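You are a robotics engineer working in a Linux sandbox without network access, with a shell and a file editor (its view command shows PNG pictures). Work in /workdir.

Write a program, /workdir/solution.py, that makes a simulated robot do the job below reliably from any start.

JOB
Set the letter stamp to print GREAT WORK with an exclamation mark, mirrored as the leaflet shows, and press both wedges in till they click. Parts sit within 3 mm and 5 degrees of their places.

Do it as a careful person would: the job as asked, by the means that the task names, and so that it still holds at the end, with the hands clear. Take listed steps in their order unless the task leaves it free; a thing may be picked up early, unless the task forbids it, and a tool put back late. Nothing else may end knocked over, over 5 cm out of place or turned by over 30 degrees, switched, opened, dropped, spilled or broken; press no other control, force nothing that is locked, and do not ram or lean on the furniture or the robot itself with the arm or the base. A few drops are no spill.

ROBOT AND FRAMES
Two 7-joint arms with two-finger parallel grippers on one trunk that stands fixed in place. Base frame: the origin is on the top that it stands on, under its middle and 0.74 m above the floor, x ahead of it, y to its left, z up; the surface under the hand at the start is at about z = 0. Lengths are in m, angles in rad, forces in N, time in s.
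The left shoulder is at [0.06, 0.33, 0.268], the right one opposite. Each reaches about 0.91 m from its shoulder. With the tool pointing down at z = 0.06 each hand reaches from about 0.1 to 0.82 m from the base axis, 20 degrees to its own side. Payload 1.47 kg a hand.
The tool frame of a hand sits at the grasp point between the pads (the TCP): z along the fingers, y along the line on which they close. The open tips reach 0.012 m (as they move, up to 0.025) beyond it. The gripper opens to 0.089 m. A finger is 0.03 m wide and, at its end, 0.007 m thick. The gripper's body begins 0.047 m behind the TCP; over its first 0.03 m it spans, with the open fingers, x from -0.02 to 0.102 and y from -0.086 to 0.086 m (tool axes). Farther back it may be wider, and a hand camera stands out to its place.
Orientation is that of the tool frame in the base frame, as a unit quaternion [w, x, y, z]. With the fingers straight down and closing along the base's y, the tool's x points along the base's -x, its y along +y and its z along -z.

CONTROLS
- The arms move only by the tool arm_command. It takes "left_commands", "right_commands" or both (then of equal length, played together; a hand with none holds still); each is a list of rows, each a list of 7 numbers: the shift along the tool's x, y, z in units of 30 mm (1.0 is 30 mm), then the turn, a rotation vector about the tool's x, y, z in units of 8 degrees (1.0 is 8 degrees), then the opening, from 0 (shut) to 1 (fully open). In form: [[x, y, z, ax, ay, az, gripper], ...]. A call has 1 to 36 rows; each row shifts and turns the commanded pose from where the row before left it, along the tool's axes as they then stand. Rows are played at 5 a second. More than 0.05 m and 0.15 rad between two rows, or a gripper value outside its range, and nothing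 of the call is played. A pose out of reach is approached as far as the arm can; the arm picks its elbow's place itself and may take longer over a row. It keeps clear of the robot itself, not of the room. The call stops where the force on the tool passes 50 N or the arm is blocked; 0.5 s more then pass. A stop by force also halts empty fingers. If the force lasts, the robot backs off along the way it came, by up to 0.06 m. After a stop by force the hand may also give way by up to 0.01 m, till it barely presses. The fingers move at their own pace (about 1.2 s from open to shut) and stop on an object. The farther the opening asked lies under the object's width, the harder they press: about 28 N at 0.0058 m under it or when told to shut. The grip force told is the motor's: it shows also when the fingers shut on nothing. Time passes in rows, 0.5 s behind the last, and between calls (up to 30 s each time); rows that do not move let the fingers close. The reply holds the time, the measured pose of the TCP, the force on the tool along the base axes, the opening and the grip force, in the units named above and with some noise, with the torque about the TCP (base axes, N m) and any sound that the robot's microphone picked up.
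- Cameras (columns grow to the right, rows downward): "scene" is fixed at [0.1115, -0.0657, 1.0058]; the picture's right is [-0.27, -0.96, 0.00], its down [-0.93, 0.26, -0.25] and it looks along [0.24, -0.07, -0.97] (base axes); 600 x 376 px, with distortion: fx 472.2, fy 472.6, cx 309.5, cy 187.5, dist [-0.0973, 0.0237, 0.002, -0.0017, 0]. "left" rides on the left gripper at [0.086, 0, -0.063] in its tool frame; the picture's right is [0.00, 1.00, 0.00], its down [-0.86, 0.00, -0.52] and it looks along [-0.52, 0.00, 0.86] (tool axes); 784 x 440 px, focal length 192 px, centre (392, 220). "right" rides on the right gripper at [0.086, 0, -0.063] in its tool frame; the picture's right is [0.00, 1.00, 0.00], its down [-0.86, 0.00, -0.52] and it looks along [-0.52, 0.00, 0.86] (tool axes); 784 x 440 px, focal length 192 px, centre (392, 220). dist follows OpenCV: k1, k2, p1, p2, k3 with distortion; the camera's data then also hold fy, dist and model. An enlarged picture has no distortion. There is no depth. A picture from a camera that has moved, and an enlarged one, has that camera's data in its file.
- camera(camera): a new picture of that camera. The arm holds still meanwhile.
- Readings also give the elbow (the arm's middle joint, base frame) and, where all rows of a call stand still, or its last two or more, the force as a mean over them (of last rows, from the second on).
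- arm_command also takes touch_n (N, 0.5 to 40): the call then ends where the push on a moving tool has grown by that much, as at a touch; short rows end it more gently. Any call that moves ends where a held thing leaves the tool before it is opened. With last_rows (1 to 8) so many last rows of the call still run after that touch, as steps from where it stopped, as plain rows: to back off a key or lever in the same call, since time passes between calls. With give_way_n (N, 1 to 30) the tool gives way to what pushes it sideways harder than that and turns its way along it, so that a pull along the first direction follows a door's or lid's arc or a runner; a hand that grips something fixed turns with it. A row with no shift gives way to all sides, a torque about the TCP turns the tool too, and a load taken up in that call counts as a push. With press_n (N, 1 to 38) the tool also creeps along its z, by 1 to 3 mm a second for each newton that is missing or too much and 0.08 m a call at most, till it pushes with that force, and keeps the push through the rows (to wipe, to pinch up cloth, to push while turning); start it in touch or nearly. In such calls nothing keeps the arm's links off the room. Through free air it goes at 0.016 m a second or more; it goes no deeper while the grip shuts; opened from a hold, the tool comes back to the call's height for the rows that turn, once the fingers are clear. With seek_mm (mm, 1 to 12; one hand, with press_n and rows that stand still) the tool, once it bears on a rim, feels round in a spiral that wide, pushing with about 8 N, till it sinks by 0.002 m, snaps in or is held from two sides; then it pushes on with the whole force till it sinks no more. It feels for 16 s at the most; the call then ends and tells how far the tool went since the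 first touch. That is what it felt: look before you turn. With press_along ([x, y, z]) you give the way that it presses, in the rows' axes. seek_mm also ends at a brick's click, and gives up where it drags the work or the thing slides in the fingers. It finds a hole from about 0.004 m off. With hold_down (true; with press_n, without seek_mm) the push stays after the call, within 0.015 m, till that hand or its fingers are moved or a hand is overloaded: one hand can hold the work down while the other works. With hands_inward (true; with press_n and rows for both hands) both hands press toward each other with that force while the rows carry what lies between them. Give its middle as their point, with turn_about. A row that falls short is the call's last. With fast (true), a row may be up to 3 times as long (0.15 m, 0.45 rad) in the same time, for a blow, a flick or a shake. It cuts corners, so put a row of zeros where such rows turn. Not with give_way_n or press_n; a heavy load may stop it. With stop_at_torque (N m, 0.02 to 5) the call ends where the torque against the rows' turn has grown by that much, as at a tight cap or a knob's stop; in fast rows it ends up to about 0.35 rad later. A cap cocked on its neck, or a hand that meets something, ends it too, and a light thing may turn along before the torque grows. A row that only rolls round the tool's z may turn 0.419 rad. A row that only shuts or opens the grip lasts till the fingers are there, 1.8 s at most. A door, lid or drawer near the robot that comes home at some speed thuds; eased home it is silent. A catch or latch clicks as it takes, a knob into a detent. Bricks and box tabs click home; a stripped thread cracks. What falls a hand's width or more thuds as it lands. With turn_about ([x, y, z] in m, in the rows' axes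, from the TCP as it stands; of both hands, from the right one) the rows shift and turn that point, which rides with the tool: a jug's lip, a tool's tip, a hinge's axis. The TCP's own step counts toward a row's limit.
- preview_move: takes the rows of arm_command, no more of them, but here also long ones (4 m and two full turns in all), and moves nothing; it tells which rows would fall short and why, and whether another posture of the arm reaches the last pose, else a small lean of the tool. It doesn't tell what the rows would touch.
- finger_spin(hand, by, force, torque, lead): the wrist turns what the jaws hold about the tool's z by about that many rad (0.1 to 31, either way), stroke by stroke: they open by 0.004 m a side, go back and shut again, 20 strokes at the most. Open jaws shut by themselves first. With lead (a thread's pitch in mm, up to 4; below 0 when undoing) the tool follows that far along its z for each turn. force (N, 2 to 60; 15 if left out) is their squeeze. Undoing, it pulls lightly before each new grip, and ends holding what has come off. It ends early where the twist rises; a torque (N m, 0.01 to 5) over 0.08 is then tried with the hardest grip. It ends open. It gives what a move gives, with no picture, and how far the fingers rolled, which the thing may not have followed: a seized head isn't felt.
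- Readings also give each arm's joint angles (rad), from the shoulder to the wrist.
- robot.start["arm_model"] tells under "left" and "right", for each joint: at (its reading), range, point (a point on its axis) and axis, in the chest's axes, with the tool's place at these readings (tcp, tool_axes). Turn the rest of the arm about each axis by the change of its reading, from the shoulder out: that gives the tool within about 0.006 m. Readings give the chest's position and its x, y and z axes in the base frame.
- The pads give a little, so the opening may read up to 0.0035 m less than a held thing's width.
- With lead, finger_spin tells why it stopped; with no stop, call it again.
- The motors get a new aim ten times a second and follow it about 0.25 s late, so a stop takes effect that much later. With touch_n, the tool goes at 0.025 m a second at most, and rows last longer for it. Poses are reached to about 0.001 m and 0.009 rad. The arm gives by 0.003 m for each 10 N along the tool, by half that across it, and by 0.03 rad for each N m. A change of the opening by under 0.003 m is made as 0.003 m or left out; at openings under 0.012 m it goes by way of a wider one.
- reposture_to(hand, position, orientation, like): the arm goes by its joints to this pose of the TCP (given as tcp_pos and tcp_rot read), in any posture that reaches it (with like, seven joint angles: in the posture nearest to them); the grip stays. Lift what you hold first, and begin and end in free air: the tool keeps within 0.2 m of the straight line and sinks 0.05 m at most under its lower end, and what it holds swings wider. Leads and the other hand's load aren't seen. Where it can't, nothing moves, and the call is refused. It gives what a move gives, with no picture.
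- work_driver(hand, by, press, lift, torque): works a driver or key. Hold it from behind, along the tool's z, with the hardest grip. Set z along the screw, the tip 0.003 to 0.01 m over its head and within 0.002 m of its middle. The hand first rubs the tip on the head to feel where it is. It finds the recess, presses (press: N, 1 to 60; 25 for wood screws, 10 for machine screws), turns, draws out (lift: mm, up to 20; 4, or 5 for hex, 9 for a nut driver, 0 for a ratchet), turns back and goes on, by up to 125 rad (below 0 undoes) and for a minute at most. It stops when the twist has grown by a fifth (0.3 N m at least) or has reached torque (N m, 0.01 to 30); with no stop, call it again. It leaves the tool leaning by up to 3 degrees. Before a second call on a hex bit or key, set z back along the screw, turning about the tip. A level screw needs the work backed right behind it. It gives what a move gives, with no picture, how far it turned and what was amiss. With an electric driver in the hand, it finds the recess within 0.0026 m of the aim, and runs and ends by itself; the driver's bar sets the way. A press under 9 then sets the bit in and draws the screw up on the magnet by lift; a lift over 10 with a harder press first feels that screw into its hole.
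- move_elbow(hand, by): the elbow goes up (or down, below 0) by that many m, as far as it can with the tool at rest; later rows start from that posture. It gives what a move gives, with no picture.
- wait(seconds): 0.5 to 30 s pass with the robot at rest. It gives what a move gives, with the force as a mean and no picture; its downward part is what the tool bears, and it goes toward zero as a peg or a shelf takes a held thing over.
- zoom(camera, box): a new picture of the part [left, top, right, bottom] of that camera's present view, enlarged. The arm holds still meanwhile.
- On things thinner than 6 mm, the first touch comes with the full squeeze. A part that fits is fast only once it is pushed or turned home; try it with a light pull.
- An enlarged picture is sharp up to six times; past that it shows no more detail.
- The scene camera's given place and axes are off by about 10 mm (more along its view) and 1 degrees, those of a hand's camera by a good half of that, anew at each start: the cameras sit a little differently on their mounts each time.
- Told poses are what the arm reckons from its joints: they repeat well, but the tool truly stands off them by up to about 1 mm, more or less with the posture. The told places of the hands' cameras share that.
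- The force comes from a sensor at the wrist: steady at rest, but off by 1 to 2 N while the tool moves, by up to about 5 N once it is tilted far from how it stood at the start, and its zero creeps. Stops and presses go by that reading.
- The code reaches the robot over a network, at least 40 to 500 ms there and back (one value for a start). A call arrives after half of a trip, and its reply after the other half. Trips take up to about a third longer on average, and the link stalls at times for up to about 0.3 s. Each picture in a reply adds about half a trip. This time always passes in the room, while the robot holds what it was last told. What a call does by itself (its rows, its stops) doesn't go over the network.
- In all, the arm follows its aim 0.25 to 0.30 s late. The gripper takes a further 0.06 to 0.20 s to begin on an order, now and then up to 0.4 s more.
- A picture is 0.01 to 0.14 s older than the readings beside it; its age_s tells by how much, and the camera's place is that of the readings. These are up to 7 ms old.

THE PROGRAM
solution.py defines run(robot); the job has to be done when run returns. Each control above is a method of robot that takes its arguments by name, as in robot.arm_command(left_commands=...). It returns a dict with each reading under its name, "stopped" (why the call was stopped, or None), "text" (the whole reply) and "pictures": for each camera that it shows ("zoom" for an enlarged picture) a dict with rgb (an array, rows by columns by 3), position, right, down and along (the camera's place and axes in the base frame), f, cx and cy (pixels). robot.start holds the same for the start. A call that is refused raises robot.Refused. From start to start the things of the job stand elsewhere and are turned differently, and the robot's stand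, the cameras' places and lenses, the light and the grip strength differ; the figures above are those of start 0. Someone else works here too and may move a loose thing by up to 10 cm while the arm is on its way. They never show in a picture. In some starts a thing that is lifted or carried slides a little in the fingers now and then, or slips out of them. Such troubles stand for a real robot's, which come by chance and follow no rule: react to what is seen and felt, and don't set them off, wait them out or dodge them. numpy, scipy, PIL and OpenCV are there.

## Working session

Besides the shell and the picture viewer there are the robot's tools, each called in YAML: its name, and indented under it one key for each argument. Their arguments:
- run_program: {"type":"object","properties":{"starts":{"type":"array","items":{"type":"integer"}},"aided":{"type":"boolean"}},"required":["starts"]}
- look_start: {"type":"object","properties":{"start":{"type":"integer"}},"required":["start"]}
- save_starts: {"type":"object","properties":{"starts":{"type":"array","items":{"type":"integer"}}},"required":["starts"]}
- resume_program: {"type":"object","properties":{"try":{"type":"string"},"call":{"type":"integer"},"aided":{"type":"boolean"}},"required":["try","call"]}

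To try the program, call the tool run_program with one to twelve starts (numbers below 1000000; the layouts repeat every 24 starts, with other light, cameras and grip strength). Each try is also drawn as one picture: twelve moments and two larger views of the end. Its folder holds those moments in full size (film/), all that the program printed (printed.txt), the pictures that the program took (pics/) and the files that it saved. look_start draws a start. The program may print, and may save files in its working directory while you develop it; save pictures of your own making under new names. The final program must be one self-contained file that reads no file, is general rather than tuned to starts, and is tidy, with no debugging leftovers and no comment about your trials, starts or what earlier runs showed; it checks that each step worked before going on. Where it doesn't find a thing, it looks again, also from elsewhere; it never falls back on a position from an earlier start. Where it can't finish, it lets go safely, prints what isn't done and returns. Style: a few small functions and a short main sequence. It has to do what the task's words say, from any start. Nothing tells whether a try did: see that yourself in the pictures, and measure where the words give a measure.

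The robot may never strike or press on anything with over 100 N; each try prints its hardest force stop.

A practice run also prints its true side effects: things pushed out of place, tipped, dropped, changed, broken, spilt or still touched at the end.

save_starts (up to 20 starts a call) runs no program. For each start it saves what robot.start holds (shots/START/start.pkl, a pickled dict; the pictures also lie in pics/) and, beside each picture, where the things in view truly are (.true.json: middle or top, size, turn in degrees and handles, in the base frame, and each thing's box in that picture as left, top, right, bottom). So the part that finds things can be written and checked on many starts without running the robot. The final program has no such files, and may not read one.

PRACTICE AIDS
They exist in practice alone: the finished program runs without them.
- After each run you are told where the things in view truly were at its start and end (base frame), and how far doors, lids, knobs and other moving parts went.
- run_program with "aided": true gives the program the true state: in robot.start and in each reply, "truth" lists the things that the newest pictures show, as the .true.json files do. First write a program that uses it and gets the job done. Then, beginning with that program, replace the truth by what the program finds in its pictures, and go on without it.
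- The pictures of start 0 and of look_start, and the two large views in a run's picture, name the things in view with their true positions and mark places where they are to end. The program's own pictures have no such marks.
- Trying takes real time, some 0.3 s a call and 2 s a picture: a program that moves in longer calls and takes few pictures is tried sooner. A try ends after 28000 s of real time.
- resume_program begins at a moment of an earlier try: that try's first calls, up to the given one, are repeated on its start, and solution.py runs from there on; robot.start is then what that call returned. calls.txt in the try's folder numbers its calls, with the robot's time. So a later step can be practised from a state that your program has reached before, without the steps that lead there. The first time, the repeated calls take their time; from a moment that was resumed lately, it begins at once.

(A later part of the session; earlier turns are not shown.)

run_program:
  starts: [24,25,27,28,29,30,32,33,34,35]
  aided: true

```text
start 24: the program ran to its end; ended at 620 s after 439 calls; force stops 0; side effects: none; picture: runs/016_start24/film.png
truly, at the start (base frame, m): line bar middle [0.452, 0.019, 0.007], turned 84.0 degrees; letter g block middle [0.476, -0.198, 0.014], turned -30.0 degrees; letter r block middle [0.128, -0.094, 0.014], turned -123.0 degrees; letter e block middle [0.278, -0.25, 0.014], turned -177.0 degrees; letter a block middle [0.411, -0.203, 0.014], turned 104.0 degrees; letter t block middle [0.245, 0.053, 0.014], turned -126.0 degrees; letter w block middle [0.192, -0.191, 0.014], turned -43.0 degrees; letter o block middle [0.229, -0.068, 0.014], turned -94.0 degrees; letter r block middle [0.212, -0.31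, 0.014], turned 27.0 degrees; letter k block middle [0.402, -0.421, 0.014], turned 172.0 degrees; exclamation mark block middle [0.23, -0.014, 0.014], turned -63.0 degrees; locking wedge middle [0.35, 0.204, 0.007], turned 139.0 degrees; locking wedge middle [0.396, -0.34, 0.007], turned -130.0 degrees; letter frame middle [0.335, -0.11, 0.012], turned -90.0 degrees; letter stamp leaflet middle [0.614, -0.145, 0.133], turned -88.0 degrees
truly, at the end (base frame, m): line bar middle [0.335, -0.11, 0.019], turned 90.0 degrees; letter g block middle [0.356, -0.16, 0.026], turned -90.0 degrees; letter r block middle [0.356, -0.138, 0.026], turned -90.0 degrees; letter e block middle [0.355, -0.118, 0.026], turned -90.0 degrees; letter a block middle [0.356, -0.096, 0.026], turned -90.0 degrees; letter t block middle [0.355, -0.074, 0.026], turned -90.0 degrees; letter w block middle [0.314, -0.158, 0.026], turned -90.0 degrees; letter o block middle [0.314, -0.133, 0.026], turned 90.0 degrees; letter r block middle [0.314, -0.111, 0.026], turned -90.0 degrees; letter k block middle [0.314, -0.089, 0.026], turned -90.0 degrees; exclamation mark block middle [0.314, -0.07, 0.026], turned -90.0 degrees; locking wedge middle [0.314, -0.054, 0.024], turned 91.0 degrees; locking wedge middle [0.355, -0.054, 0.024], turned 90.0 degrees; letter frame middle [0.335, -0.11, 0.012], turned -90.0 degrees; letter stamp leaflet middle [0.614, -0.145, 0.133], turned -88.0 degrees; roller frame middle [0.34, 0.53, 0.068], turned -90.0 degrees
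Trying again: the fingers did not get hold of the bar.
calls 439 t 620.3 real 1355

start 25: the program ran to its end; ended at 698 s after 456 calls; force stops 0; side effects: none; picture: runs/016_start25/film.png
truly, at the start (base frame, m): line bar middle [0.434, -0.102, 0.007], turned 94.0 degrees; letter g block middle [0.37, -0.199, 0.014], turned 157.0 degrees; letter r block middle [0.193, -0.102, 0.014], turned -59.0 degrees; letter e block middle [0.399, -0.324, 0.014], turned 131.0 degrees; letter a block middle [0.298, -0.006, 0.014], turned -172.0 degrees; letter t block middle [0.185, -0.155, 0.014], turned -159.0 degrees; letter w block middle [0.129, 0.042, 0.014], turned -173.0 degrees; letter o block middle [0.276, 0.051, 0.014], turned 45.0 degrees; letter r block middle [0.463, -0.41, 0.014], turned -162.0 degrees; letter k block middle [0.305, -0.335, 0.014], turned -48.0 degrees; exclamation mark block middle [0.376, -0.017, 0.014], turned -57.0 degrees; locking wedge middle [0.049, 0.064, 0.007], turned -90.0 degrees; locking wedge middle [0.114, -0.163, 0.007], turned -111.0 degrees; letter stamp leaflet middle [0.561, -0.155, 0.133], turned -89.0 degrees; letter frame middle [0.285, -0.16, 0.012], turned -90.0 degrees; wooden grip middle [0.395, 0.255, 0.048], turned -90.0 degrees
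truly, at the end (base frame, m): line bar middle [0.285, -0.16, 0.019], turned -90.0 degrees; letter g block middle [0.306, -0.21, 0.026], turned -90.0 degrees; letter r block middle [0.306, -0.188, 0.026], turned -91.0 degrees; letter e block middle [0.306, -0.167, 0.026], turned -90.0 degrees; letter a block middle [0.306, -0.145, 0.026], turned -90.0 degrees; letter t block middle [0.306, -0.123, 0.026], turned -90.0 degrees; letter w block middle [0.265, -0.209, 0.026], turned -90.0 degrees; letter o block middle [0.264, -0.183, 0.026], turned -90.0 degrees; letter r block middle [0.264, -0.161, 0.026], turned -90.0 degrees; letter k block middle [0.264, -0.139, 0.026], turned -91.0 degrees; exclamation mark block middle [0.264, -0.12, 0.026], turned -90.0 degrees; locking wedge middle [0.264, -0.104, 0.024], turned -90.0 degrees; locking wedge middle [0.306, -0.104, 0.024], turned 90.0 degrees; letter frame middle [0.285, -0.16, 0.012], turned -90.0 degrees; letter stamp leaflet middle [0.561, -0.155, 0.133], turned -89.0 degrees; red picture wheel middle [0.29, 0.655, 0.006], turned -90.0 degrees
Trying again: the fingers did not get hold of the wedge.
calls 456 t 697.7 real 1521

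start 27: the program ran to its end; ended at 757 s after 466 calls; force stops 0; side effects: none; picture: runs/016_start27/film.png
truly, at the start (base frame, m): line bar middle [0.361, 0.147, 0.007], turned 173.0 degrees; letter g block middle [0.41, 0.074, 0.014], turned 63.0 degrees; letter r block middle [0.097, 0.081, 0.014], turned -28.0 degrees; letter e block middle [0.167, -0.2, 0.014], turned -122.0 degrees; letter a block middle [0.387, -0.033, 0.014], turned -67.0 degrees; letter t block middle [0.254, 0.221, 0.014], turned 22.0 degrees; letter w block middle [0.309, -0.259, 0.014], turned 121.0 degrees; letter o block middle [0.366, -0.182, 0.014], turned -56.0 degrees; letter r block middle [0.171, -0.093, 0.014], turned 73.0 degrees; letter k block middle [0.24, -0.28, 0.014], turned -35.0 degrees; exclamation mark block middle [0.199, -0.142, 0.014], turned 36.0 degrees; locking wedge middle [0.168, 0.03, 0.007], turned -150.0 degrees; locking wedge middle [0.273, -0.395, 0.007], turned 39.0 degrees; letter stamp leaflet middle [0.57, -0.052, 0.133], turned -91.0 degrees; letter frame middle [0.285, -0.06, 0.012], turned -90.0 degrees
truly, at the end (base frame, m): line bar middle [0.285, -0.06, 0.019], turned -89.0 degrees; letter g block middle [0.306, -0.111, 0.026], turned -90.0 degrees; letter r block middle [0.264, -0.062, 0.026], turned -90.0 degrees; letter e block middle [0.306, -0.067, 0.026], turned -90.0 degrees; letter a block middle [0.306, -0.045, 0.026], turned -90.0 degrees; letter t block middle [0.305, -0.023, 0.026], turned -90.0 degrees; letter w block middle [0.264, -0.109, 0.026], turned -90.0 degrees; letter o block middle [0.265, -0.084, 0.026], turned 91.0 degrees; letter r block middle [0.306, -0.088, 0.026],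 turned -90.0 degrees; letter k block middle [0.265, -0.04, 0.026], turned -90.0 degrees; exclamation mark block middle [0.264, -0.022, 0.026], turned -90.0 degrees; locking wedge middle [0.305, -0.005, 0.024], turned 91.0 degrees; locking wedge middle [0.264, -0.005, 0.024], turned 90.0 degrees; letter frame middle [0.285, -0.06, 0.012], turned -90.0 degrees; letter stamp leaflet middle [0.57, -0.052, 0.133], turned -91.0 degrees; roller stamp leaflet middle [0.558, 0.58, 0.133], turned -90.0 degrees
Trying again: the W slipped out.
calls 466 t 756.7 real 1620

start 28: the program ran to its end; ended at 686 s after 466 calls; force stops 0; side effects: none; picture: runs/016_start28/film.png
truly, at the start (base frame, m): line bar middle [0.214, -0.291, 0.007], turned 56.0 degrees; letter g block middle [0.547, -0.404, 0.014], turned -107.0 degrees; letter r block middle [0.405, 0.154, 0.014], turned -102.0 degrees; letter e block middle [0.266, -0.383, 0.014], turned 68.0 degrees; letter a block middle [0.358, 0.042, 0.014], turned 140.0 degrees; letter t block middle [0.355, 0.101, 0.014], turned -109.0 degrees; letter w block middle [0.259, -0.078, 0.014], turned 63.0 degrees; letter o block middle [0.233, -0.002, 0.014], turned 77.0 degrees; letter r block middle [0.2, -0.063, 0.014], turned 96.0 degrees; letter k block middle [0.244, -0.437, 0.014], turned -16.0 degrees; exclamation mark block middle [0.233, 0.092, 0.014], turned 91.0 degrees; locking wedge middle [0.275, 0.118, 0.007], turned 16.0 degrees; locking wedge middle [0.378, -0.382, 0.007], turned -40.0 degrees; letter frame middle [0.335, -0.11, 0.012], turned -90.0 degrees; letter stamp leaflet middle [0.603, -0.154, 0.133], turned -91.0 degrees; light switch rocker middle [0.736, -0.5, 0.453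], turned to 7.0 degrees (shut -7.0, open 7.0)
truly, at the end (base frame, m): line bar middle [0.335, -0.11, 0.019], turned -90.0 degrees; letter g block middle [0.356, -0.16, 0.026], turned -90.0 degrees; letter r block middle [0.314, -0.11, 0.026], turned -90.0 degrees; letter e block middle [0.356, -0.117, 0.026], turned -90.0 degrees; letter a block middle [0.356, -0.095, 0.026], turned -90.0 degrees; letter t block middle [0.356, -0.072, 0.026], turned -90.0 degrees; letter w block middle [0.315, -0.158, 0.026], turned -90.0 degrees; letter o block middle [0.315, -0.132, 0.026], turned -90.0 degrees; letter r block middle [0.356, -0.137, 0.026], turned -90.0 degrees; letter k block middle [0.314, -0.089, 0.026], turned -90.0 degrees; exclamation mark block middle [0.314, -0.069, 0.026], turned -90.0 degrees; locking wedge middle [0.356, -0.054, 0.024], turned 90.0 degrees; locking wedge middle [0.314, -0.054, 0.024], turned 90.0 degrees; letter frame middle [0.335, -0.11, 0.012], turned -90.0 degrees; letter stamp leaflet middle [0.603, -0.154, 0.133], turned -91.0 degrees; roller frame middle [0.34, 0.53, 0.068], turned -90.0 degrees
truly, parts that move: light switch rocker turns from -7 (shut) to 7 (open) degrees: 7 at the start, 7 to 7 on the way, 7 at the end
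Trying again: the bar lies otherwise than expected.
Trying again: the bar is not where it was.
calls 466 t 686.0 real 1474

start 29: the program ran to its end; ended at 799 s after 469 calls; force stops 0; side effects: none; picture: runs/016_start29/film.png
truly, at the start (base frame, m): line bar middle [0.339, -0.008, 0.007], turned -19.0 degrees; letter g block middle [0.451, -0.476, 0.014], turned 1.0 degrees; letter r block middle [0.569, -0.087, 0.014], turned -152.0 degrees; letter e block middle [0.101, -0.499, 0.014], turned -57.0 degrees; letter t block middle [0.142, -0.199, 0.014], turned 34.0 degrees; letter w block middle [0.363, -0.562, 0.014], turned 100.0 degrees; letter o block middle [0.468, -0.207, 0.014], turned 139.0 degrees; letter r block middle [0.533, -0.621, 0.014], turned 127.0 degrees; letter k block middle [0.259, -0.424, 0.014], turned 55.0 degrees; exclamation mark block middle [0.374, -0.168, 0.014], turned 28.0 degrees; locking wedge middle [0.233, -0.199, 0.007], turned 40.0 degrees; locking wedge middle [0.457, -0.333, 0.007], turned 99.0 degrees; letter stamp leaflet middle [0.612, -0.346, 0.133], turned -92.0 degrees; letter frame middle [0.335, -0.31, 0.012], turned -90.0 degrees; wooden grip middle [0.445, 0.105, 0.048], turned -90.0 degrees; yellow ink roller middle [0.37, 0.105, 0.01], turned -90.0 degrees
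truly, at the end (base frame, m): line bar middle [0.336, -0.31, 0.019], turned -90.0 degrees; letter g block middle [0.356, -0.361, 0.026], turned -90.0 degrees; letter r block middle [0.356, -0.338, 0.026], turned -90.0 degrees; letter e block middle [0.356, -0.318, 0.026], turned -90.0 degrees; letter a block middle [0.356, -0.296, 0.026], turned -90.0 degrees; letter t block middle [0.356, -0.274, 0.026], turned -90.0 degrees; letter w block middle [0.315, -0.359, 0.026], turned -90.0 degrees; letter o block middle [0.314, -0.333, 0.026], turned 90.0 degrees; letter r block middle [0.314, -0.311, 0.026], turned -90.0 degrees; letter k block middle [0.315, -0.29, 0.026], turned -90.0 degrees; exclamation mark block middle [0.315, -0.271, 0.026], turned -90.0 degrees; locking wedge middle [0.315, -0.254, 0.024], turned 90.0 degrees; locking wedge middle [0.356, -0.254, 0.024], turned 91.0 degrees; letter frame middle [0.335, -0.31, 0.012], turned -90.0 degrees; wooden grip middle [0.445, 0.105, 0.048], turned -90.0 degrees; red ink roller middle [0.29, 0.105, 0.01], turned -90.0 degrees
calls 469 t 798.6 real 1681

start 30: the program ran to its end; ended at 581 s after 415 calls; force stops 0; side effects: none; picture: runs/016_start30/film.png
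truly, at the start (base frame, m): line bar middle [0.44, 0.074, 0.007], turned -154.0 degrees; letter g block middle [0.183, -0.3, 0.014], turned 32.0 degrees; letter r block middle [0.241, -0.135, 0.014], turned 148.0 degrees; letter e block middle [0.395, -0.358, 0.014], turned 37.0 degrees; letter a block middle [0.472, -0.089, 0.014], turned 53.0 degrees; letter t block middle [0.329, -0.053, 0.014], turned -78.0 degrees; letter w block middle [0.124, -0.215, 0.014], turned -13.0 degrees; letter o block middle [0.372, -0.003, 0.014], turned -68.0 degrees; letter r block middle [0.268, -0.007, 0.014], turned -151.0 degrees; letter k block middle [0.258, -0.455, 0.014], turned -150.0 degrees; exclamation mark block middle [0.184, -0.107, 0.014], turned 35.0 degrees; locking wedge middle [0.429, -0.282, 0.007], turned -72.0 degrees; locking wedge middle [0.259, -0.363, 0.007], turned 38.0 degrees; letter stamp leaflet middle [0.62, -0.206, 0.133], turned -90.0 degrees; letter frame middle [0.335, -0.21, 0.012], turned -90.0 degrees; wooden grip middle [0.445, 0.205, 0.048], turned -90.0 degrees
truly, at the end (base frame, m): line bar middle [0.335, -0.21, 0.019], turned -90.0 degrees; letter g block middle [0.356, -0.26, 0.026], turned -90.0 degrees; letter r block middle [0.356, -0.237, 0.026], turned -90.0 degrees; letter e block middle [0.356, -0.217, 0.026], turned -90.0 degrees; letter a block middle [0.356, -0.195, 0.026], turned -90.0 degrees; letter t block middle [0.356, -0.173, 0.026], turned -90.0 degrees; letter w block middle [0.314, -0.258, 0.026], turned -91.0 degrees; letter o block middle [0.314, -0.232, 0.026], turned -91.0 degrees; letter r block middle [0.315, -0.21, 0.026], turned -91.0 degrees; letter k block middle [0.314, -0.189, 0.026], turned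 -90.0 degrees; exclamation mark block middle [0.314, -0.17, 0.026], turned -90.0 degrees; locking wedge middle [0.356, -0.155, 0.024], turned 90.0 degrees; locking wedge middle [0.314, -0.155, 0.024], turned 90.0 degrees; letter frame middle [0.335, -0.21, 0.012], turned -90.0 degrees; letter stamp leaflet middle [0.62, -0.206, 0.133], turned -90.0 degrees; wooden grip middle [0.445, 0.205, 0.048], turned -90.0 degrees
calls 415 t 580.8 real 1293

start 32: the program ran to its end; ended at 744 s after 487 calls; force stops 0; side effects: none; picture: runs/016_start32/film.png
truly, at the start (base frame, m): line bar middle [0.195, -0.244, 0.007], turned 104.0 degrees; letter g block middle [0.359, -0.293, 0.014], turned 74.0 degrees; letter r block middle [0.189, 0.047, 0.014], turned -77.0 degrees; letter e block middle [0.366, -0.222, 0.014], turned 47.0 degrees; letter a block middle [0.297, -0.367, 0.014], turned -96.0 degrees; letter t block middle [0.259, 0.084, 0.014], turned 85.0 degrees; letter w block middle [0.422, -0.016, 0.014], turned -49.0 degrees; letter o block middle [0.184, -0.079, 0.014], turned -57.0 degrees; letter r block middle [0.13, -0.227, 0.014], turned 22.0 degrees; letter k block middle [0.29, -0.28, 0.014], turned -77.0 degrees; exclamation mark block middle [0.28, 0.225, 0.014], turned 127.0 degrees; locking wedge middle [0.368, -0.115, 0.007], turned 50.0 degrees; locking wedge middle [0.276, -0.207, 0.007], turned -143.0 degrees; letter stamp leaflet middle [0.563, -0.064, 0.133], turned -90.0 degrees; letter frame middle [0.285, -0.06, 0.012], turned -90.0 degrees
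truly, at the end (base frame, m): line bar middle [0.285, -0.059, 0.019], turned -90.0 degrees; letter g block middle [0.306, -0.109, 0.026], turned -90.0 degrees; letter r block middle [0.306, -0.086, 0.026], turned -90.0 degrees; letter e block middle [0.305, -0.066, 0.026], turned -90.0 degrees; letter a block middle [0.306, -0.044, 0.026], turned -90.0 degrees; letter t block middle [0.306, -0.022, 0.026], turned -90.0 degrees; letter w block middle [0.264, -0.108, 0.026], turned -90.0 degrees; letter o block middle [0.264, -0.082, 0.026], turned 89.0 degrees; letter r block middle [0.264, -0.06, 0.026], turned -90.0 degrees; letter k block middle [0.264, -0.038, 0.026], turned -90.0 degrees; exclamation mark block middle [0.264, -0.02, 0.026], turned -90.0 degrees; locking wedge middle [0.306, -0.004, 0.024], turned 90.0 degrees; locking wedge middle [0.264, -0.004, 0.024], turned 90.0 degrees; letter frame middle [0.285, -0.06, 0.012], turned -90.0 degrees; letter stamp leaflet middle [0.563, -0.064, 0.133], turned -90.0 degrees; roller frame middle [0.29, 0.58, 0.068], turned -90.0 degrees
Trying again: the bar does not sit in its place.
calls 487 t 743.6 real 1603

start 33: the program ran to its end; ended at 653 s after 464 calls; force stops 0; side effects: none; picture: runs/016_start33/film.png
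truly, at the start (base frame, m): line bar middle [0.133, -0.098, 0.007], turned 20.0 degrees; letter g block middle [0.268, -0.278, 0.014], turned 88.0 degrees; letter r block middle [0.424, 0.019, 0.014], turned -69.0 degrees; letter e block middle [0.34, -0.29, 0.014], turned 19.0 degrees; letter a block middle [0.452, -0.288, 0.014], turned -96.0 degrees; letter t block middle [0.367, 0.08, 0.014], turned -68.0 degrees; letter w block middle [0.386, -0.384, 0.014], turned 10.0 degrees; letter o block middle [0.103, 0.104, 0.014], turned -56.0 degrees; letter r block middle [0.253, -0.185, 0.014], turned -30.0 degrees; letter k block middle [0.169, -0.236, 0.014], turned 143.0 degrees; exclamation mark block middle [0.459, 0.179, 0.014], turned 2.0 degrees; locking wedge middle [0.232, -0.009, 0.007], turned 154.0 degrees; locking wedge middle [0.47, -0.352, 0.007], turned 155.0 degrees; letter frame middle [0.335, -0.11, 0.012], turned -90.0 degrees; letter stamp leaflet middle [0.617, -0.08, 0.133], turned -88.0 degrees; light switch rocker middle [0.736, -0.5, 0.453], turned to 7.0 degrees (shut -7.0, open 7.0)
truly, at the end (base frame, m): line bar middle [0.335, -0.11, 0.019], turned -90.0 degrees; letter g block middle [0.356, -0.159, 0.026], turned -90.0 degrees; letter r block middle [0.314, -0.11, 0.026], turned -90.0 degrees; letter e block middle [0.356, -0.116, 0.026], turned -90.0 degrees; letter a block middle [0.356, -0.095, 0.026], turned -90.0 degrees; letter t block middle [0.356, -0.072, 0.026], turned -90.0 degrees; letter w block middle [0.314, -0.158, 0.026], turned -90.0 degrees; letter o block middle [0.314, -0.132, 0.026], turned -90.0 degrees; letter r block middle [0.356, -0.136, 0.026], turned -90.0 degrees; letter k block middle [0.314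, -0.088, 0.026], turned -90.0 degrees; exclamation mark block middle [0.314, -0.069, 0.026], turned -90.0 degrees; locking wedge middle [0.356, -0.055, 0.024], turned 90.0 degrees; locking wedge middle [0.314, -0.055, 0.024], turned 90.0 degrees; letter frame middle [0.335, -0.11, 0.012], turned -90.0 degrees; letter stamp leaflet middle [0.617, -0.08, 0.133], turned -88.0 degrees; roller frame middle [0.34, 0.53, 0.068], turned -90.0 degrees
truly, parts that move: light switch rocker turns from -7 (shut) to 7 (open) degrees: 7 at the start, 7 to 7 on the way, 7 at the end
Trying again: the O is not where it was.
calls 464 t 653.2 real 1443

start 34: the program ran to its end; ended at 685 s after 456 calls; force stops 0; side effects: none; picture: runs/016_start34/film.png
truly, at the start (base frame, m): line bar middle [0.414, 0.182, 0.007], turned 95.0 degrees; letter g block middle [0.503, -0.367, 0.014], turned -160.0 degrees; letter r block middle [0.116, -0.049, 0.014], turned 34.0 degrees; letter e block middle [0.345, -0.201, 0.014], turned 63.0 degrees; letter a block middle [0.18, -0.16, 0.014], turned 20.0 degrees; letter t block middle [0.361, 0.21, 0.014], turned 4.0 degrees; letter w block middle [0.143, -0.207, 0.014], turned 166.0 degrees; letter o block middle [0.173, 0.145, 0.014], turned 56.0 degrees; letter r block middle [0.24, -0.207, 0.014], turned -174.0 degrees; letter k block middle [0.297, -0.353, 0.014], turned -178.0 degrees; exclamation mark block middle [0.184, -0.102, 0.014], turned -174.0 degrees; locking wedge middle [0.257, 0.088, 0.007], turned -95.0 degrees; locking wedge middle [0.432, 0.035, 0.007], turned -167.0 degrees; letter stamp leaflet middle [0.567, -0.078, 0.133], turned -89.0 degrees; letter frame middle [0.285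, -0.06, 0.012], turned -90.0 degrees
truly, at the end (base frame, m): line bar middle [0.285, -0.06, 0.019], turned 90.0 degrees; letter g block middle [0.306, -0.109, 0.026], turned -90.0 degrees; letter r block middle [0.264, -0.061, 0.026], turned -90.0 degrees; letter e block middle [0.306, -0.066, 0.026], turned -90.0 degrees; letter a block middle [0.306, -0.045, 0.026], turned -90.0 degrees; letter t block middle [0.306, -0.022, 0.026], turned -90.0 degrees; letter w block middle [0.264, -0.109, 0.026], turned -90.0 degrees; letter o block middle [0.265, -0.083, 0.026], turned 90.0 degrees; letter r block middle [0.306, -0.087, 0.026], turned -90.0 degrees; letter k block middle [0.264, -0.04, 0.026], turned -90.0 degrees; exclamation mark block middle [0.264, -0.019, 0.026], turned -90.0 degrees; locking wedge middle [0.306, -0.005, 0.024], turned 90.0 degrees; locking wedge middle [0.264, -0.005, 0.024], turned 90.0 degrees; letter frame middle [0.285, -0.06, 0.012], turned -90.0 degrees; letter stamp leaflet middle [0.567, -0.078, 0.133], turned -89.0 degrees; roller frame middle [0.29, 0.58, 0.068], turned -90.0 degrees
calls 456 t 685.1 real 1512

start 35: the program ran to its end; ended at 733 s after 500 calls; force stops 0; side effects: none; picture: runs/016_start35/film.png
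truly, at the start (base frame, m): line bar middle [0.451, -0.213, 0.007], turned -93.0 degrees; letter g block middle [0.202, -0.448, 0.014], turned -138.0 degrees; letter r block middle [0.427, -0.439, 0.014], turned 154.0 degrees; letter e block middle [0.17, -0.193, 0.014], turned -97.0 degrees; letter a block middle [0.312, -0.079, 0.014], turned 99.0 degrees; letter t block middle [0.249, -0.144, 0.014], turned -86.0 degrees; letter w block middle [0.333, -0.558, 0.014], turned 165.0 degrees; letter o block middle [0.36, -0.071, 0.014], turned 76.0 degrees; letter r block middle [0.261, -0.442, 0.014], turned 82.0 degrees; letter k block middle [0.244, -0.197, 0.014], turned 34.0 degrees; exclamation mark block middle [0.295, -0.486, 0.014], turned -101.0 degrees; locking wedge middle [0.423, -0.039, 0.007], turned -99.0 degrees; locking wedge middle [0.318, -0.441, 0.007], turned 123.0 degrees; letter stamp leaflet middle [0.599, -0.162, 0.133], turned -91.0 degrees; wooden grip middle [0.445, 0.155, 0.048], turned -90.0 degrees; letter frame middle [0.335, -0.26, 0.012], turned -90.0 degrees
truly, at the end (base frame, m): line bar middle [0.335, -0.261, 0.019], turned 90.0 degrees; letter g block middle [0.355, -0.309, 0.026], turned -90.0 degrees; letter r block middle [0.314, -0.26, 0.026], turned -90.0 degrees; letter e block middle [0.355, -0.266, 0.026], turned -90.0 degrees; letter a block middle [0.355, -0.245, 0.026], turned -90.0 degrees; letter t block middle [0.355, -0.222, 0.026], turned -90.0 degrees; letter w block middle [0.314, -0.308, 0.026], turned -90.0 degrees; letter o block middle [0.314, -0.283, 0.026], turned -91.0 degrees; letter r block middle [0.355, -0.287, 0.026], turned -90.0 degrees; letter k block middle [0.314, -0.238, 0.026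], turned -91.0 degrees; exclamation mark block middle [0.314, -0.219, 0.026], turned -90.0 degrees; locking wedge middle [0.314, -0.205, 0.024], turned -90.0 degrees; locking wedge middle [0.356, -0.205, 0.024], turned 90.0 degrees; letter frame middle [0.335, -0.26, 0.012], turned -90.0 degrees; letter stamp leaflet middle [0.599, -0.162, 0.133], turned -91.0 degrees; wooden grip middle [0.445, 0.155, 0.048], turned -90.0 degrees
Trying again: the ! slipped out.
Trying again: the wedge slipped out.
calls 500 t 733.2 real 1586
```

```bash
cd /workdir; for d in runs/016_*; do echo -n "$d snaps $(grep -v TEXT $d/log.txt | grep -c 'heard: snap') maxF $(grep 'heard: snap' $d/log.txt | grep -v TEXT | sed 's/.*F \[//; s/\].*//' | awk '{printf "%s ",$3}'); "; done; echo; show(){ n=$(grep -n "$2" runs/016_start$1/log.txt | head -1 | cut -d: -f1); echo "-- $1 $2"; sed -n "$((n-$3)),$((n+$4))p" runs/016_start$1/log.txt | grep -v -E "repo|zoom|told" | sed 's/  */ /g; s/\[ /[/g; s/array//g; s/np.float64//' | cut -c1-185; }; show 24 "did not get hold" 12 22; show 28 "lies otherwise" 6 25; show 32 ">> is_in_place bar" 14 22
```

```text
runs/016_start24 snaps 2 maxF 28.9 29.1 ; runs/016_start25 snaps 2 maxF 21.8 22. ; runs/016_start27 snaps 2 maxF 19.5 24.7 ; runs/016_start28 snaps 2 maxF 19.2 22.1 ; runs/016_start29 snaps 2 maxF 21.8 23.3 ; runs/016_start30 snaps 2 maxF 20.5 21.9 ; runs/016_start32 snaps 2 maxF 19.4 30. ; runs/016_start33 snaps 2 maxF 30. 21.1 ; runs/016_start34 snaps 2 maxF 28.8 29.1 ; runs/016_start35 snaps 2 maxF 30.4 22.9 ; 
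-- 24 did not get hold
[44 t67] leaflet [521.37 -144.14 0. -87.5 0. 0. ]
[44 t67] oblong bar [453.6 20.18 6.9 -96. 0. 0. ] 0.096
[45 t73] >> pick bar
[46 t73] plan 2 0.1s [453.6 20.18 27.9 -96. -0. ] [364.53 -93.27]
[47 t76] arm_ 9 [454.4 19.3 78. -96. 0.16] w29.6 F [-0.1 0.1 0.1] M [-0.03 -0.01 0.01] 
[48 t76] best_fit bar 35 [451.98 18.74 6.9 -95.62 0. 0. ] moved [7.6 22.54 0. 0.38 0. 0. ] q0.67 TRUE line bar [452. 19. 7.] yaw 84.0 tilt 0
[48 t76] best_fit bar 7 [451.99 18.87 6.9 -95.62 0. 0. ] moved [2.87 -0. 0. -0. 0. 0. ] q0.64 TRUE line bar [452. 19. 7.] yaw 84.0 tilt 0
[48 t76] >> take bar
[49 t78] arm_ 1 [451.5 18.9 59.7 -95.51 -0.25] w29.6 F [0.2 -0.1 -0.1] M [0.01 0.03 -0.01] 
[50 t80] arm_ 7 {'touch_n': 8} [452.4 19.6 39. -95.59 -0.15] w29.6 F [-0.6 -0.3 2. ] M [0. 0.02 -0.01] stopped in row 7 (right hand): the force on the tool changed by as much as was ask
[51 t81] arm_ 2 [450.5 18.1 77.1 -95.59 0.24] w29.6 F [0. -0.2 0.1] M [0.01 0.01 0. ] 
[51 t81] TROUBLE in take the fingers did not get hold of the bar
[51 t81] TROUBLE in pick the fingers did not get hold of the bar
[52 t81] plan 1 0.0s [320. -150. 280. -100. -0.] [407.99 -37.42]
[53 t84] arm_ 10 [319. -151.5 279.2 -99.98 0.01] w29.6 F [0.1 0.1 0.3] M [-0.03 0.01 0. ] 
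[62 t99] leaflet [521.31 -142.64 0. -87.5 0. 0. ]
[62 t99] oblong bar [460.21 -50.9 6.9 -96. 0. 0. ] 0.093
[63 t104] >> pick bar
[64 t104] plan 2 0.1s [460.21 -50.9 27.9 -96. -0. ] [366.74 -116.97]
[65 t106] arm_ 9 [460.4 -50.5 76.6 -95.68 0.08] w29.6 F [-0.1 0.1 0.4] M [-0.01 -0.02 0. ] 
[66 t106] best_fit bar 35 [458.73 -50.83 6.9 -95.48 0. 0. ] moved [6.08 22.52 0. 0.52 0. 0. ] q0.67 TRUE line bar [459. -50. 7.] yaw 84.0 tilt 0
[66 t106] best_fit bar 7 [458.75 -50.42 6.9 -95.48 0. 0. ] moved [2.59 -0.02 0. 0. 0. 0. ] q0.68 TRUE line bar [459. -50. 7.] yaw 84.0 tilt 0
[66 t106] >> take bar
[67 t108] arm_ 1 [458.8 -50.2 60.1 -95.68 0.16] w29.6 F [0.1 0.2 0.2] M [-0.03 0.01 -0.01] 
[68 t110] arm_ 7 {'touch_n': 8} [458.6 -50.3 27.3 -95.68 0.16] w29.6 F [0.3 0.2 0.1] M [-0.03 0.05 0.01] 
[69 t111] arm_ 2 [458.6 -50.3 27.4 -95.68 0.16] w16.0 F [-0.6 -0.5 1.4] M [-0.12 0.06 -0.02] 
[70 t113] arm_ 3 [458.8 -50.6 77.7 -95.68 0.16] w16.0 F [0.3 -0.2 -0.8] M [0.02 0.06 -0.01] 
[70 t113] >> set_in_frame bar
-- 28 lies otherwise
[45 t74] >> fetch bar
[45 t74] >> pick bar
[46 t74] plan 18 0.1s [223.69 -280.39 30.71 -124. -22. ] [287.9 -193.46]
[47 t77] arm_ 9 [223.6 -280.9 80.1 -123.92 -22.29] w30.0 F [0.1 -0.2 0.2] M [0.03 0. -0.01] 
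[48 t77] best_fit bar 35 [226.95 -294.61 6.9 -123.89 0. 0. ] moved [0.64 34.66 0. 0.11 0. 0. ] q0.38 TRUE line bar [194. -344. 7.] yaw 56.0 tilt 0
[48 t77] best_fit bar 7 [226.95 -294.63 6.9 -123.9 0. 0. ] moved [3.02 0.01 0. -0.01 0. 0. ] q0.37 TRUE line bar [194. -344. 7.] yaw 56.0 tilt 0
[48 t77] TROUBLE in pick the bar lies otherwise than expected
[48 t77] TROUBLE in fetch the bar lies otherwise than expected
[49 t77] plan 1 0.0s [320. -150. 280. -100. -0.] [255.79 -236.92]
[50 t80] arm_ 7 [320.3 -149.9 280.7 -99.98 -0.01] w30.0 F [0. 0. 0.] M [0. -0.01 0.01] 
[51 t80] >> pick bar
[51 t80] plan 2 0.0s None 
[51 t80] >> fetch bar
[51 t80] >> pick bar
[52 t80] plan 18 0.1s [235.5 -281.91 30.71 -123.9 -22. ] [291.83 -193.97]
[53 t83] arm_ 6 [235.1 -281.9 80.6 -124.09 -22.03] w30.0 F [0.2 -0.2 0.2] M [0.04 0.02 -0.01] 
[54 t83] best_fit bar 35 [228.01 -298.93 6.9 -123.45 0. 0. ] moved [8.97 27.27 0. 0.45 0. 0. ] q0.29 TRUE line bar [191. -354. 7.] yaw 56.0 tilt 0
[54 t83] TROUBLE in pick the bar is not where it was
[54 t83] TROUBLE in fetch the bar is not where it was
[55 t83] plan 1 0.0s [320. -150. 280. -100. -0.] [263.67 -237.94]
[56 t86] arm_ 7 [320. -149.8 280.2 -99.82 -0.24] w30.0 F [0.1 -0.1 0.1] M [0.02 0. 0. ] 
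[65 t101] leaflet [511.1 -149.9 0. -90.5 0. 0. ]
[65 t101] oblong bar [191.48 -356.76 6.9 -124. 0. 0. ] 0.076
[66 t105] >> pick bar
[66 t105] plan 2 0.0s None 
-- 32 >> is_in_place bar
[69 t113] plan 2 0.1s [285.1 -58.76 39.14 89.87 -0.24] [375.35 -218.15]
[70 t119] arm_ 24 [284.9 -59.6 76.7 89.84 -0.32] w16.0 F [-0.2 -0.1 -0.1] M [-0.04 -0.01 -0.01] 
[71 t119] best_fit frame 1 [285.14 -58.4 10.82 -90.27 0. 0. ] moved [-0.62 0.03 -0.08 -0.14 0. 0. ] q0.63 TRUE letter frame [285. -60. 12.] yaw -90.0 tilt 0
[72 t119] best_fit bar 1 [285.55 -57.27 56.69 -90.25 0.35 0.18] moved [-1.03 -0.02 0.59 -0.11 0.06 0.02] q0.30 TRUE line bar [286. -2. 57.] yaw -90.0 tilt 0
[72 t119] best_fit bar 7 [285.53 -57.19 57.36 -90.31 -0.06 0.19] moved [2.91 -0.02 0.66 -0.06 -0.41 0.01] q0.36 TRUE line bar [286. -2. 57.] yaw -90.0 tilt 0
[72 t119] best_fit bar 60 [285.61 -53.11 56.18 -90.26 1.31 0.16] moved [-5.19 0.02 0.05 -0.11 1.02 -0.01] q0.34 TRUE line bar [286. -2. 57.] yaw -90.0 tilt 0
[72 t119] best_fit bar 7 [285.59 -52.79 56.29 -90.27 1.55 0.16] moved [2.68 -0.02 0.11 -0.01 0.23 0.01] q0.37 TRUE line bar [286. -2. 57.] yaw -90.0 tilt 0
[73 t122] arm_ 5 {'touch_n': 5} [285.4 -63.5 52.6 89.84 0.65] w16.0 F [0. 0.1 0.1] M [0.02 0.02 0.02] 
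[74 t124] arm_ 11 {'touch_n': 5} [286.1 -63.3 51.3 90. 0.73] w16.0 F [0. 0.1 -0.1] M [0.04 -0.02 0. ] stopped in row 5 (right hand): the force on the tool changed by as much as was aske
[75 t125] arm_ 2 [286.1 -63.3 51.3 90. 0.73] w16.0 F [0.2 -0.5 0.2] M [0.06 0.02 0. ] 
[76 t129] arm_ 2 {'press_n': 8, 'seek_mm': 3} [286.4 -63. 40.5 91.06 -5.19] w16.0 F [-0.1 -0.4 0.6] M [-0.05 0.02 0. ] stopped in row 2 (right hand): it sank and bears again, or is held
[77 t130] arm_ 2 [286.5 -62.9 40.5 91.06 -5.19] w24.3 F [-0.1 -0.4 0.3] M [0.05 -0.01 0. ] 
[78 t132] arm_ 3 [286.5 -63. 90.6 91.06 -5.27] w24.3 F [0. -0.2 0.3] M [0.02 0.01 0. ] 
[78 t132] >> is_in_place bar
[79 t132] best_fit bar 3 [285.43 -57.7 18.68 -90.44 1.5 -0.36] moved [-0.7 0.28 0.01 -0.17 1.5 -0.36] q0.23 TRUE line bar [285. -4. 29.] yaw -89.0 tilt 8
[80 t132] plan 1 0.0s [320. -150. 280. 76.05 -0. ] [297.6 -92. ]
[81 t135] arm_ 7 [319.8 -150.4 280.1 76.35 -0.32] w24.3 F [0.1 0.1 0.3] M [-0.01 0.01 0.01] 
[90 t150] leaflet [469.49 -59.48 0. -89.5 0. 0. ]
[90 t150] oblong bar [312.79 -110.49 6.9 -112. 0. 0. ] 0.035
[91 t150] plan 24 0.1s [284.84 -86.24 145.74 -90. -0. ] [314.68 -229.68]
[92 t157] arm_ 10 [284. -86.3 145.6 -90.08 -0.24] w24.3 F [0.3 -0.1 0. ] M [0.01 0.05 0.01] 
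[94 t157] plan 24 0.1s [312.99 -58.65 145.74 -0. -0. ] [294.22 -77.04]
[95 t161] arm_ 13 [312.9 -58.5 145.4 -0.11 -0.23] w24.3 F [0.2 -0.1 0.2] M [0. 0.03 0.01] 
[97 t161] plan 24 0.1s [285.45 -30.54 145.72 90. -0. ] [303.81 -49.28]
[98 t165] arm_ 13 [285.2 -30.3 145.8 89.84 0.08] w24.3 F [0.1 -0.2 0.1] M [0.01 0.02 0.01] 
[100 t165] plan 24 0.1s [257.77 -53.29 145.73 170. -0. ] [276.22 -38.12]
[101 t169] arm_ 13 [257.5 -53.6 145.2 169.9 -0.02] w24.3 F [0.1 -0.2 0.3] M [0.04 0.02 0.01] 
[102 t169] oblong bar [290.03 -6.5 18.9 -92. 0. 0. ] 0.039
[102 t169] oblong bar [340. -60. 18.9 -90. 0. 0. ] 0.048
[102 t169] oblong bar [234.25 -56.58 18.9 -92. 0. 0. ] 0.032
[102 t169] oblong bar [288.55 1.33 18.9 -94. 0. 0. ] 0.062
```

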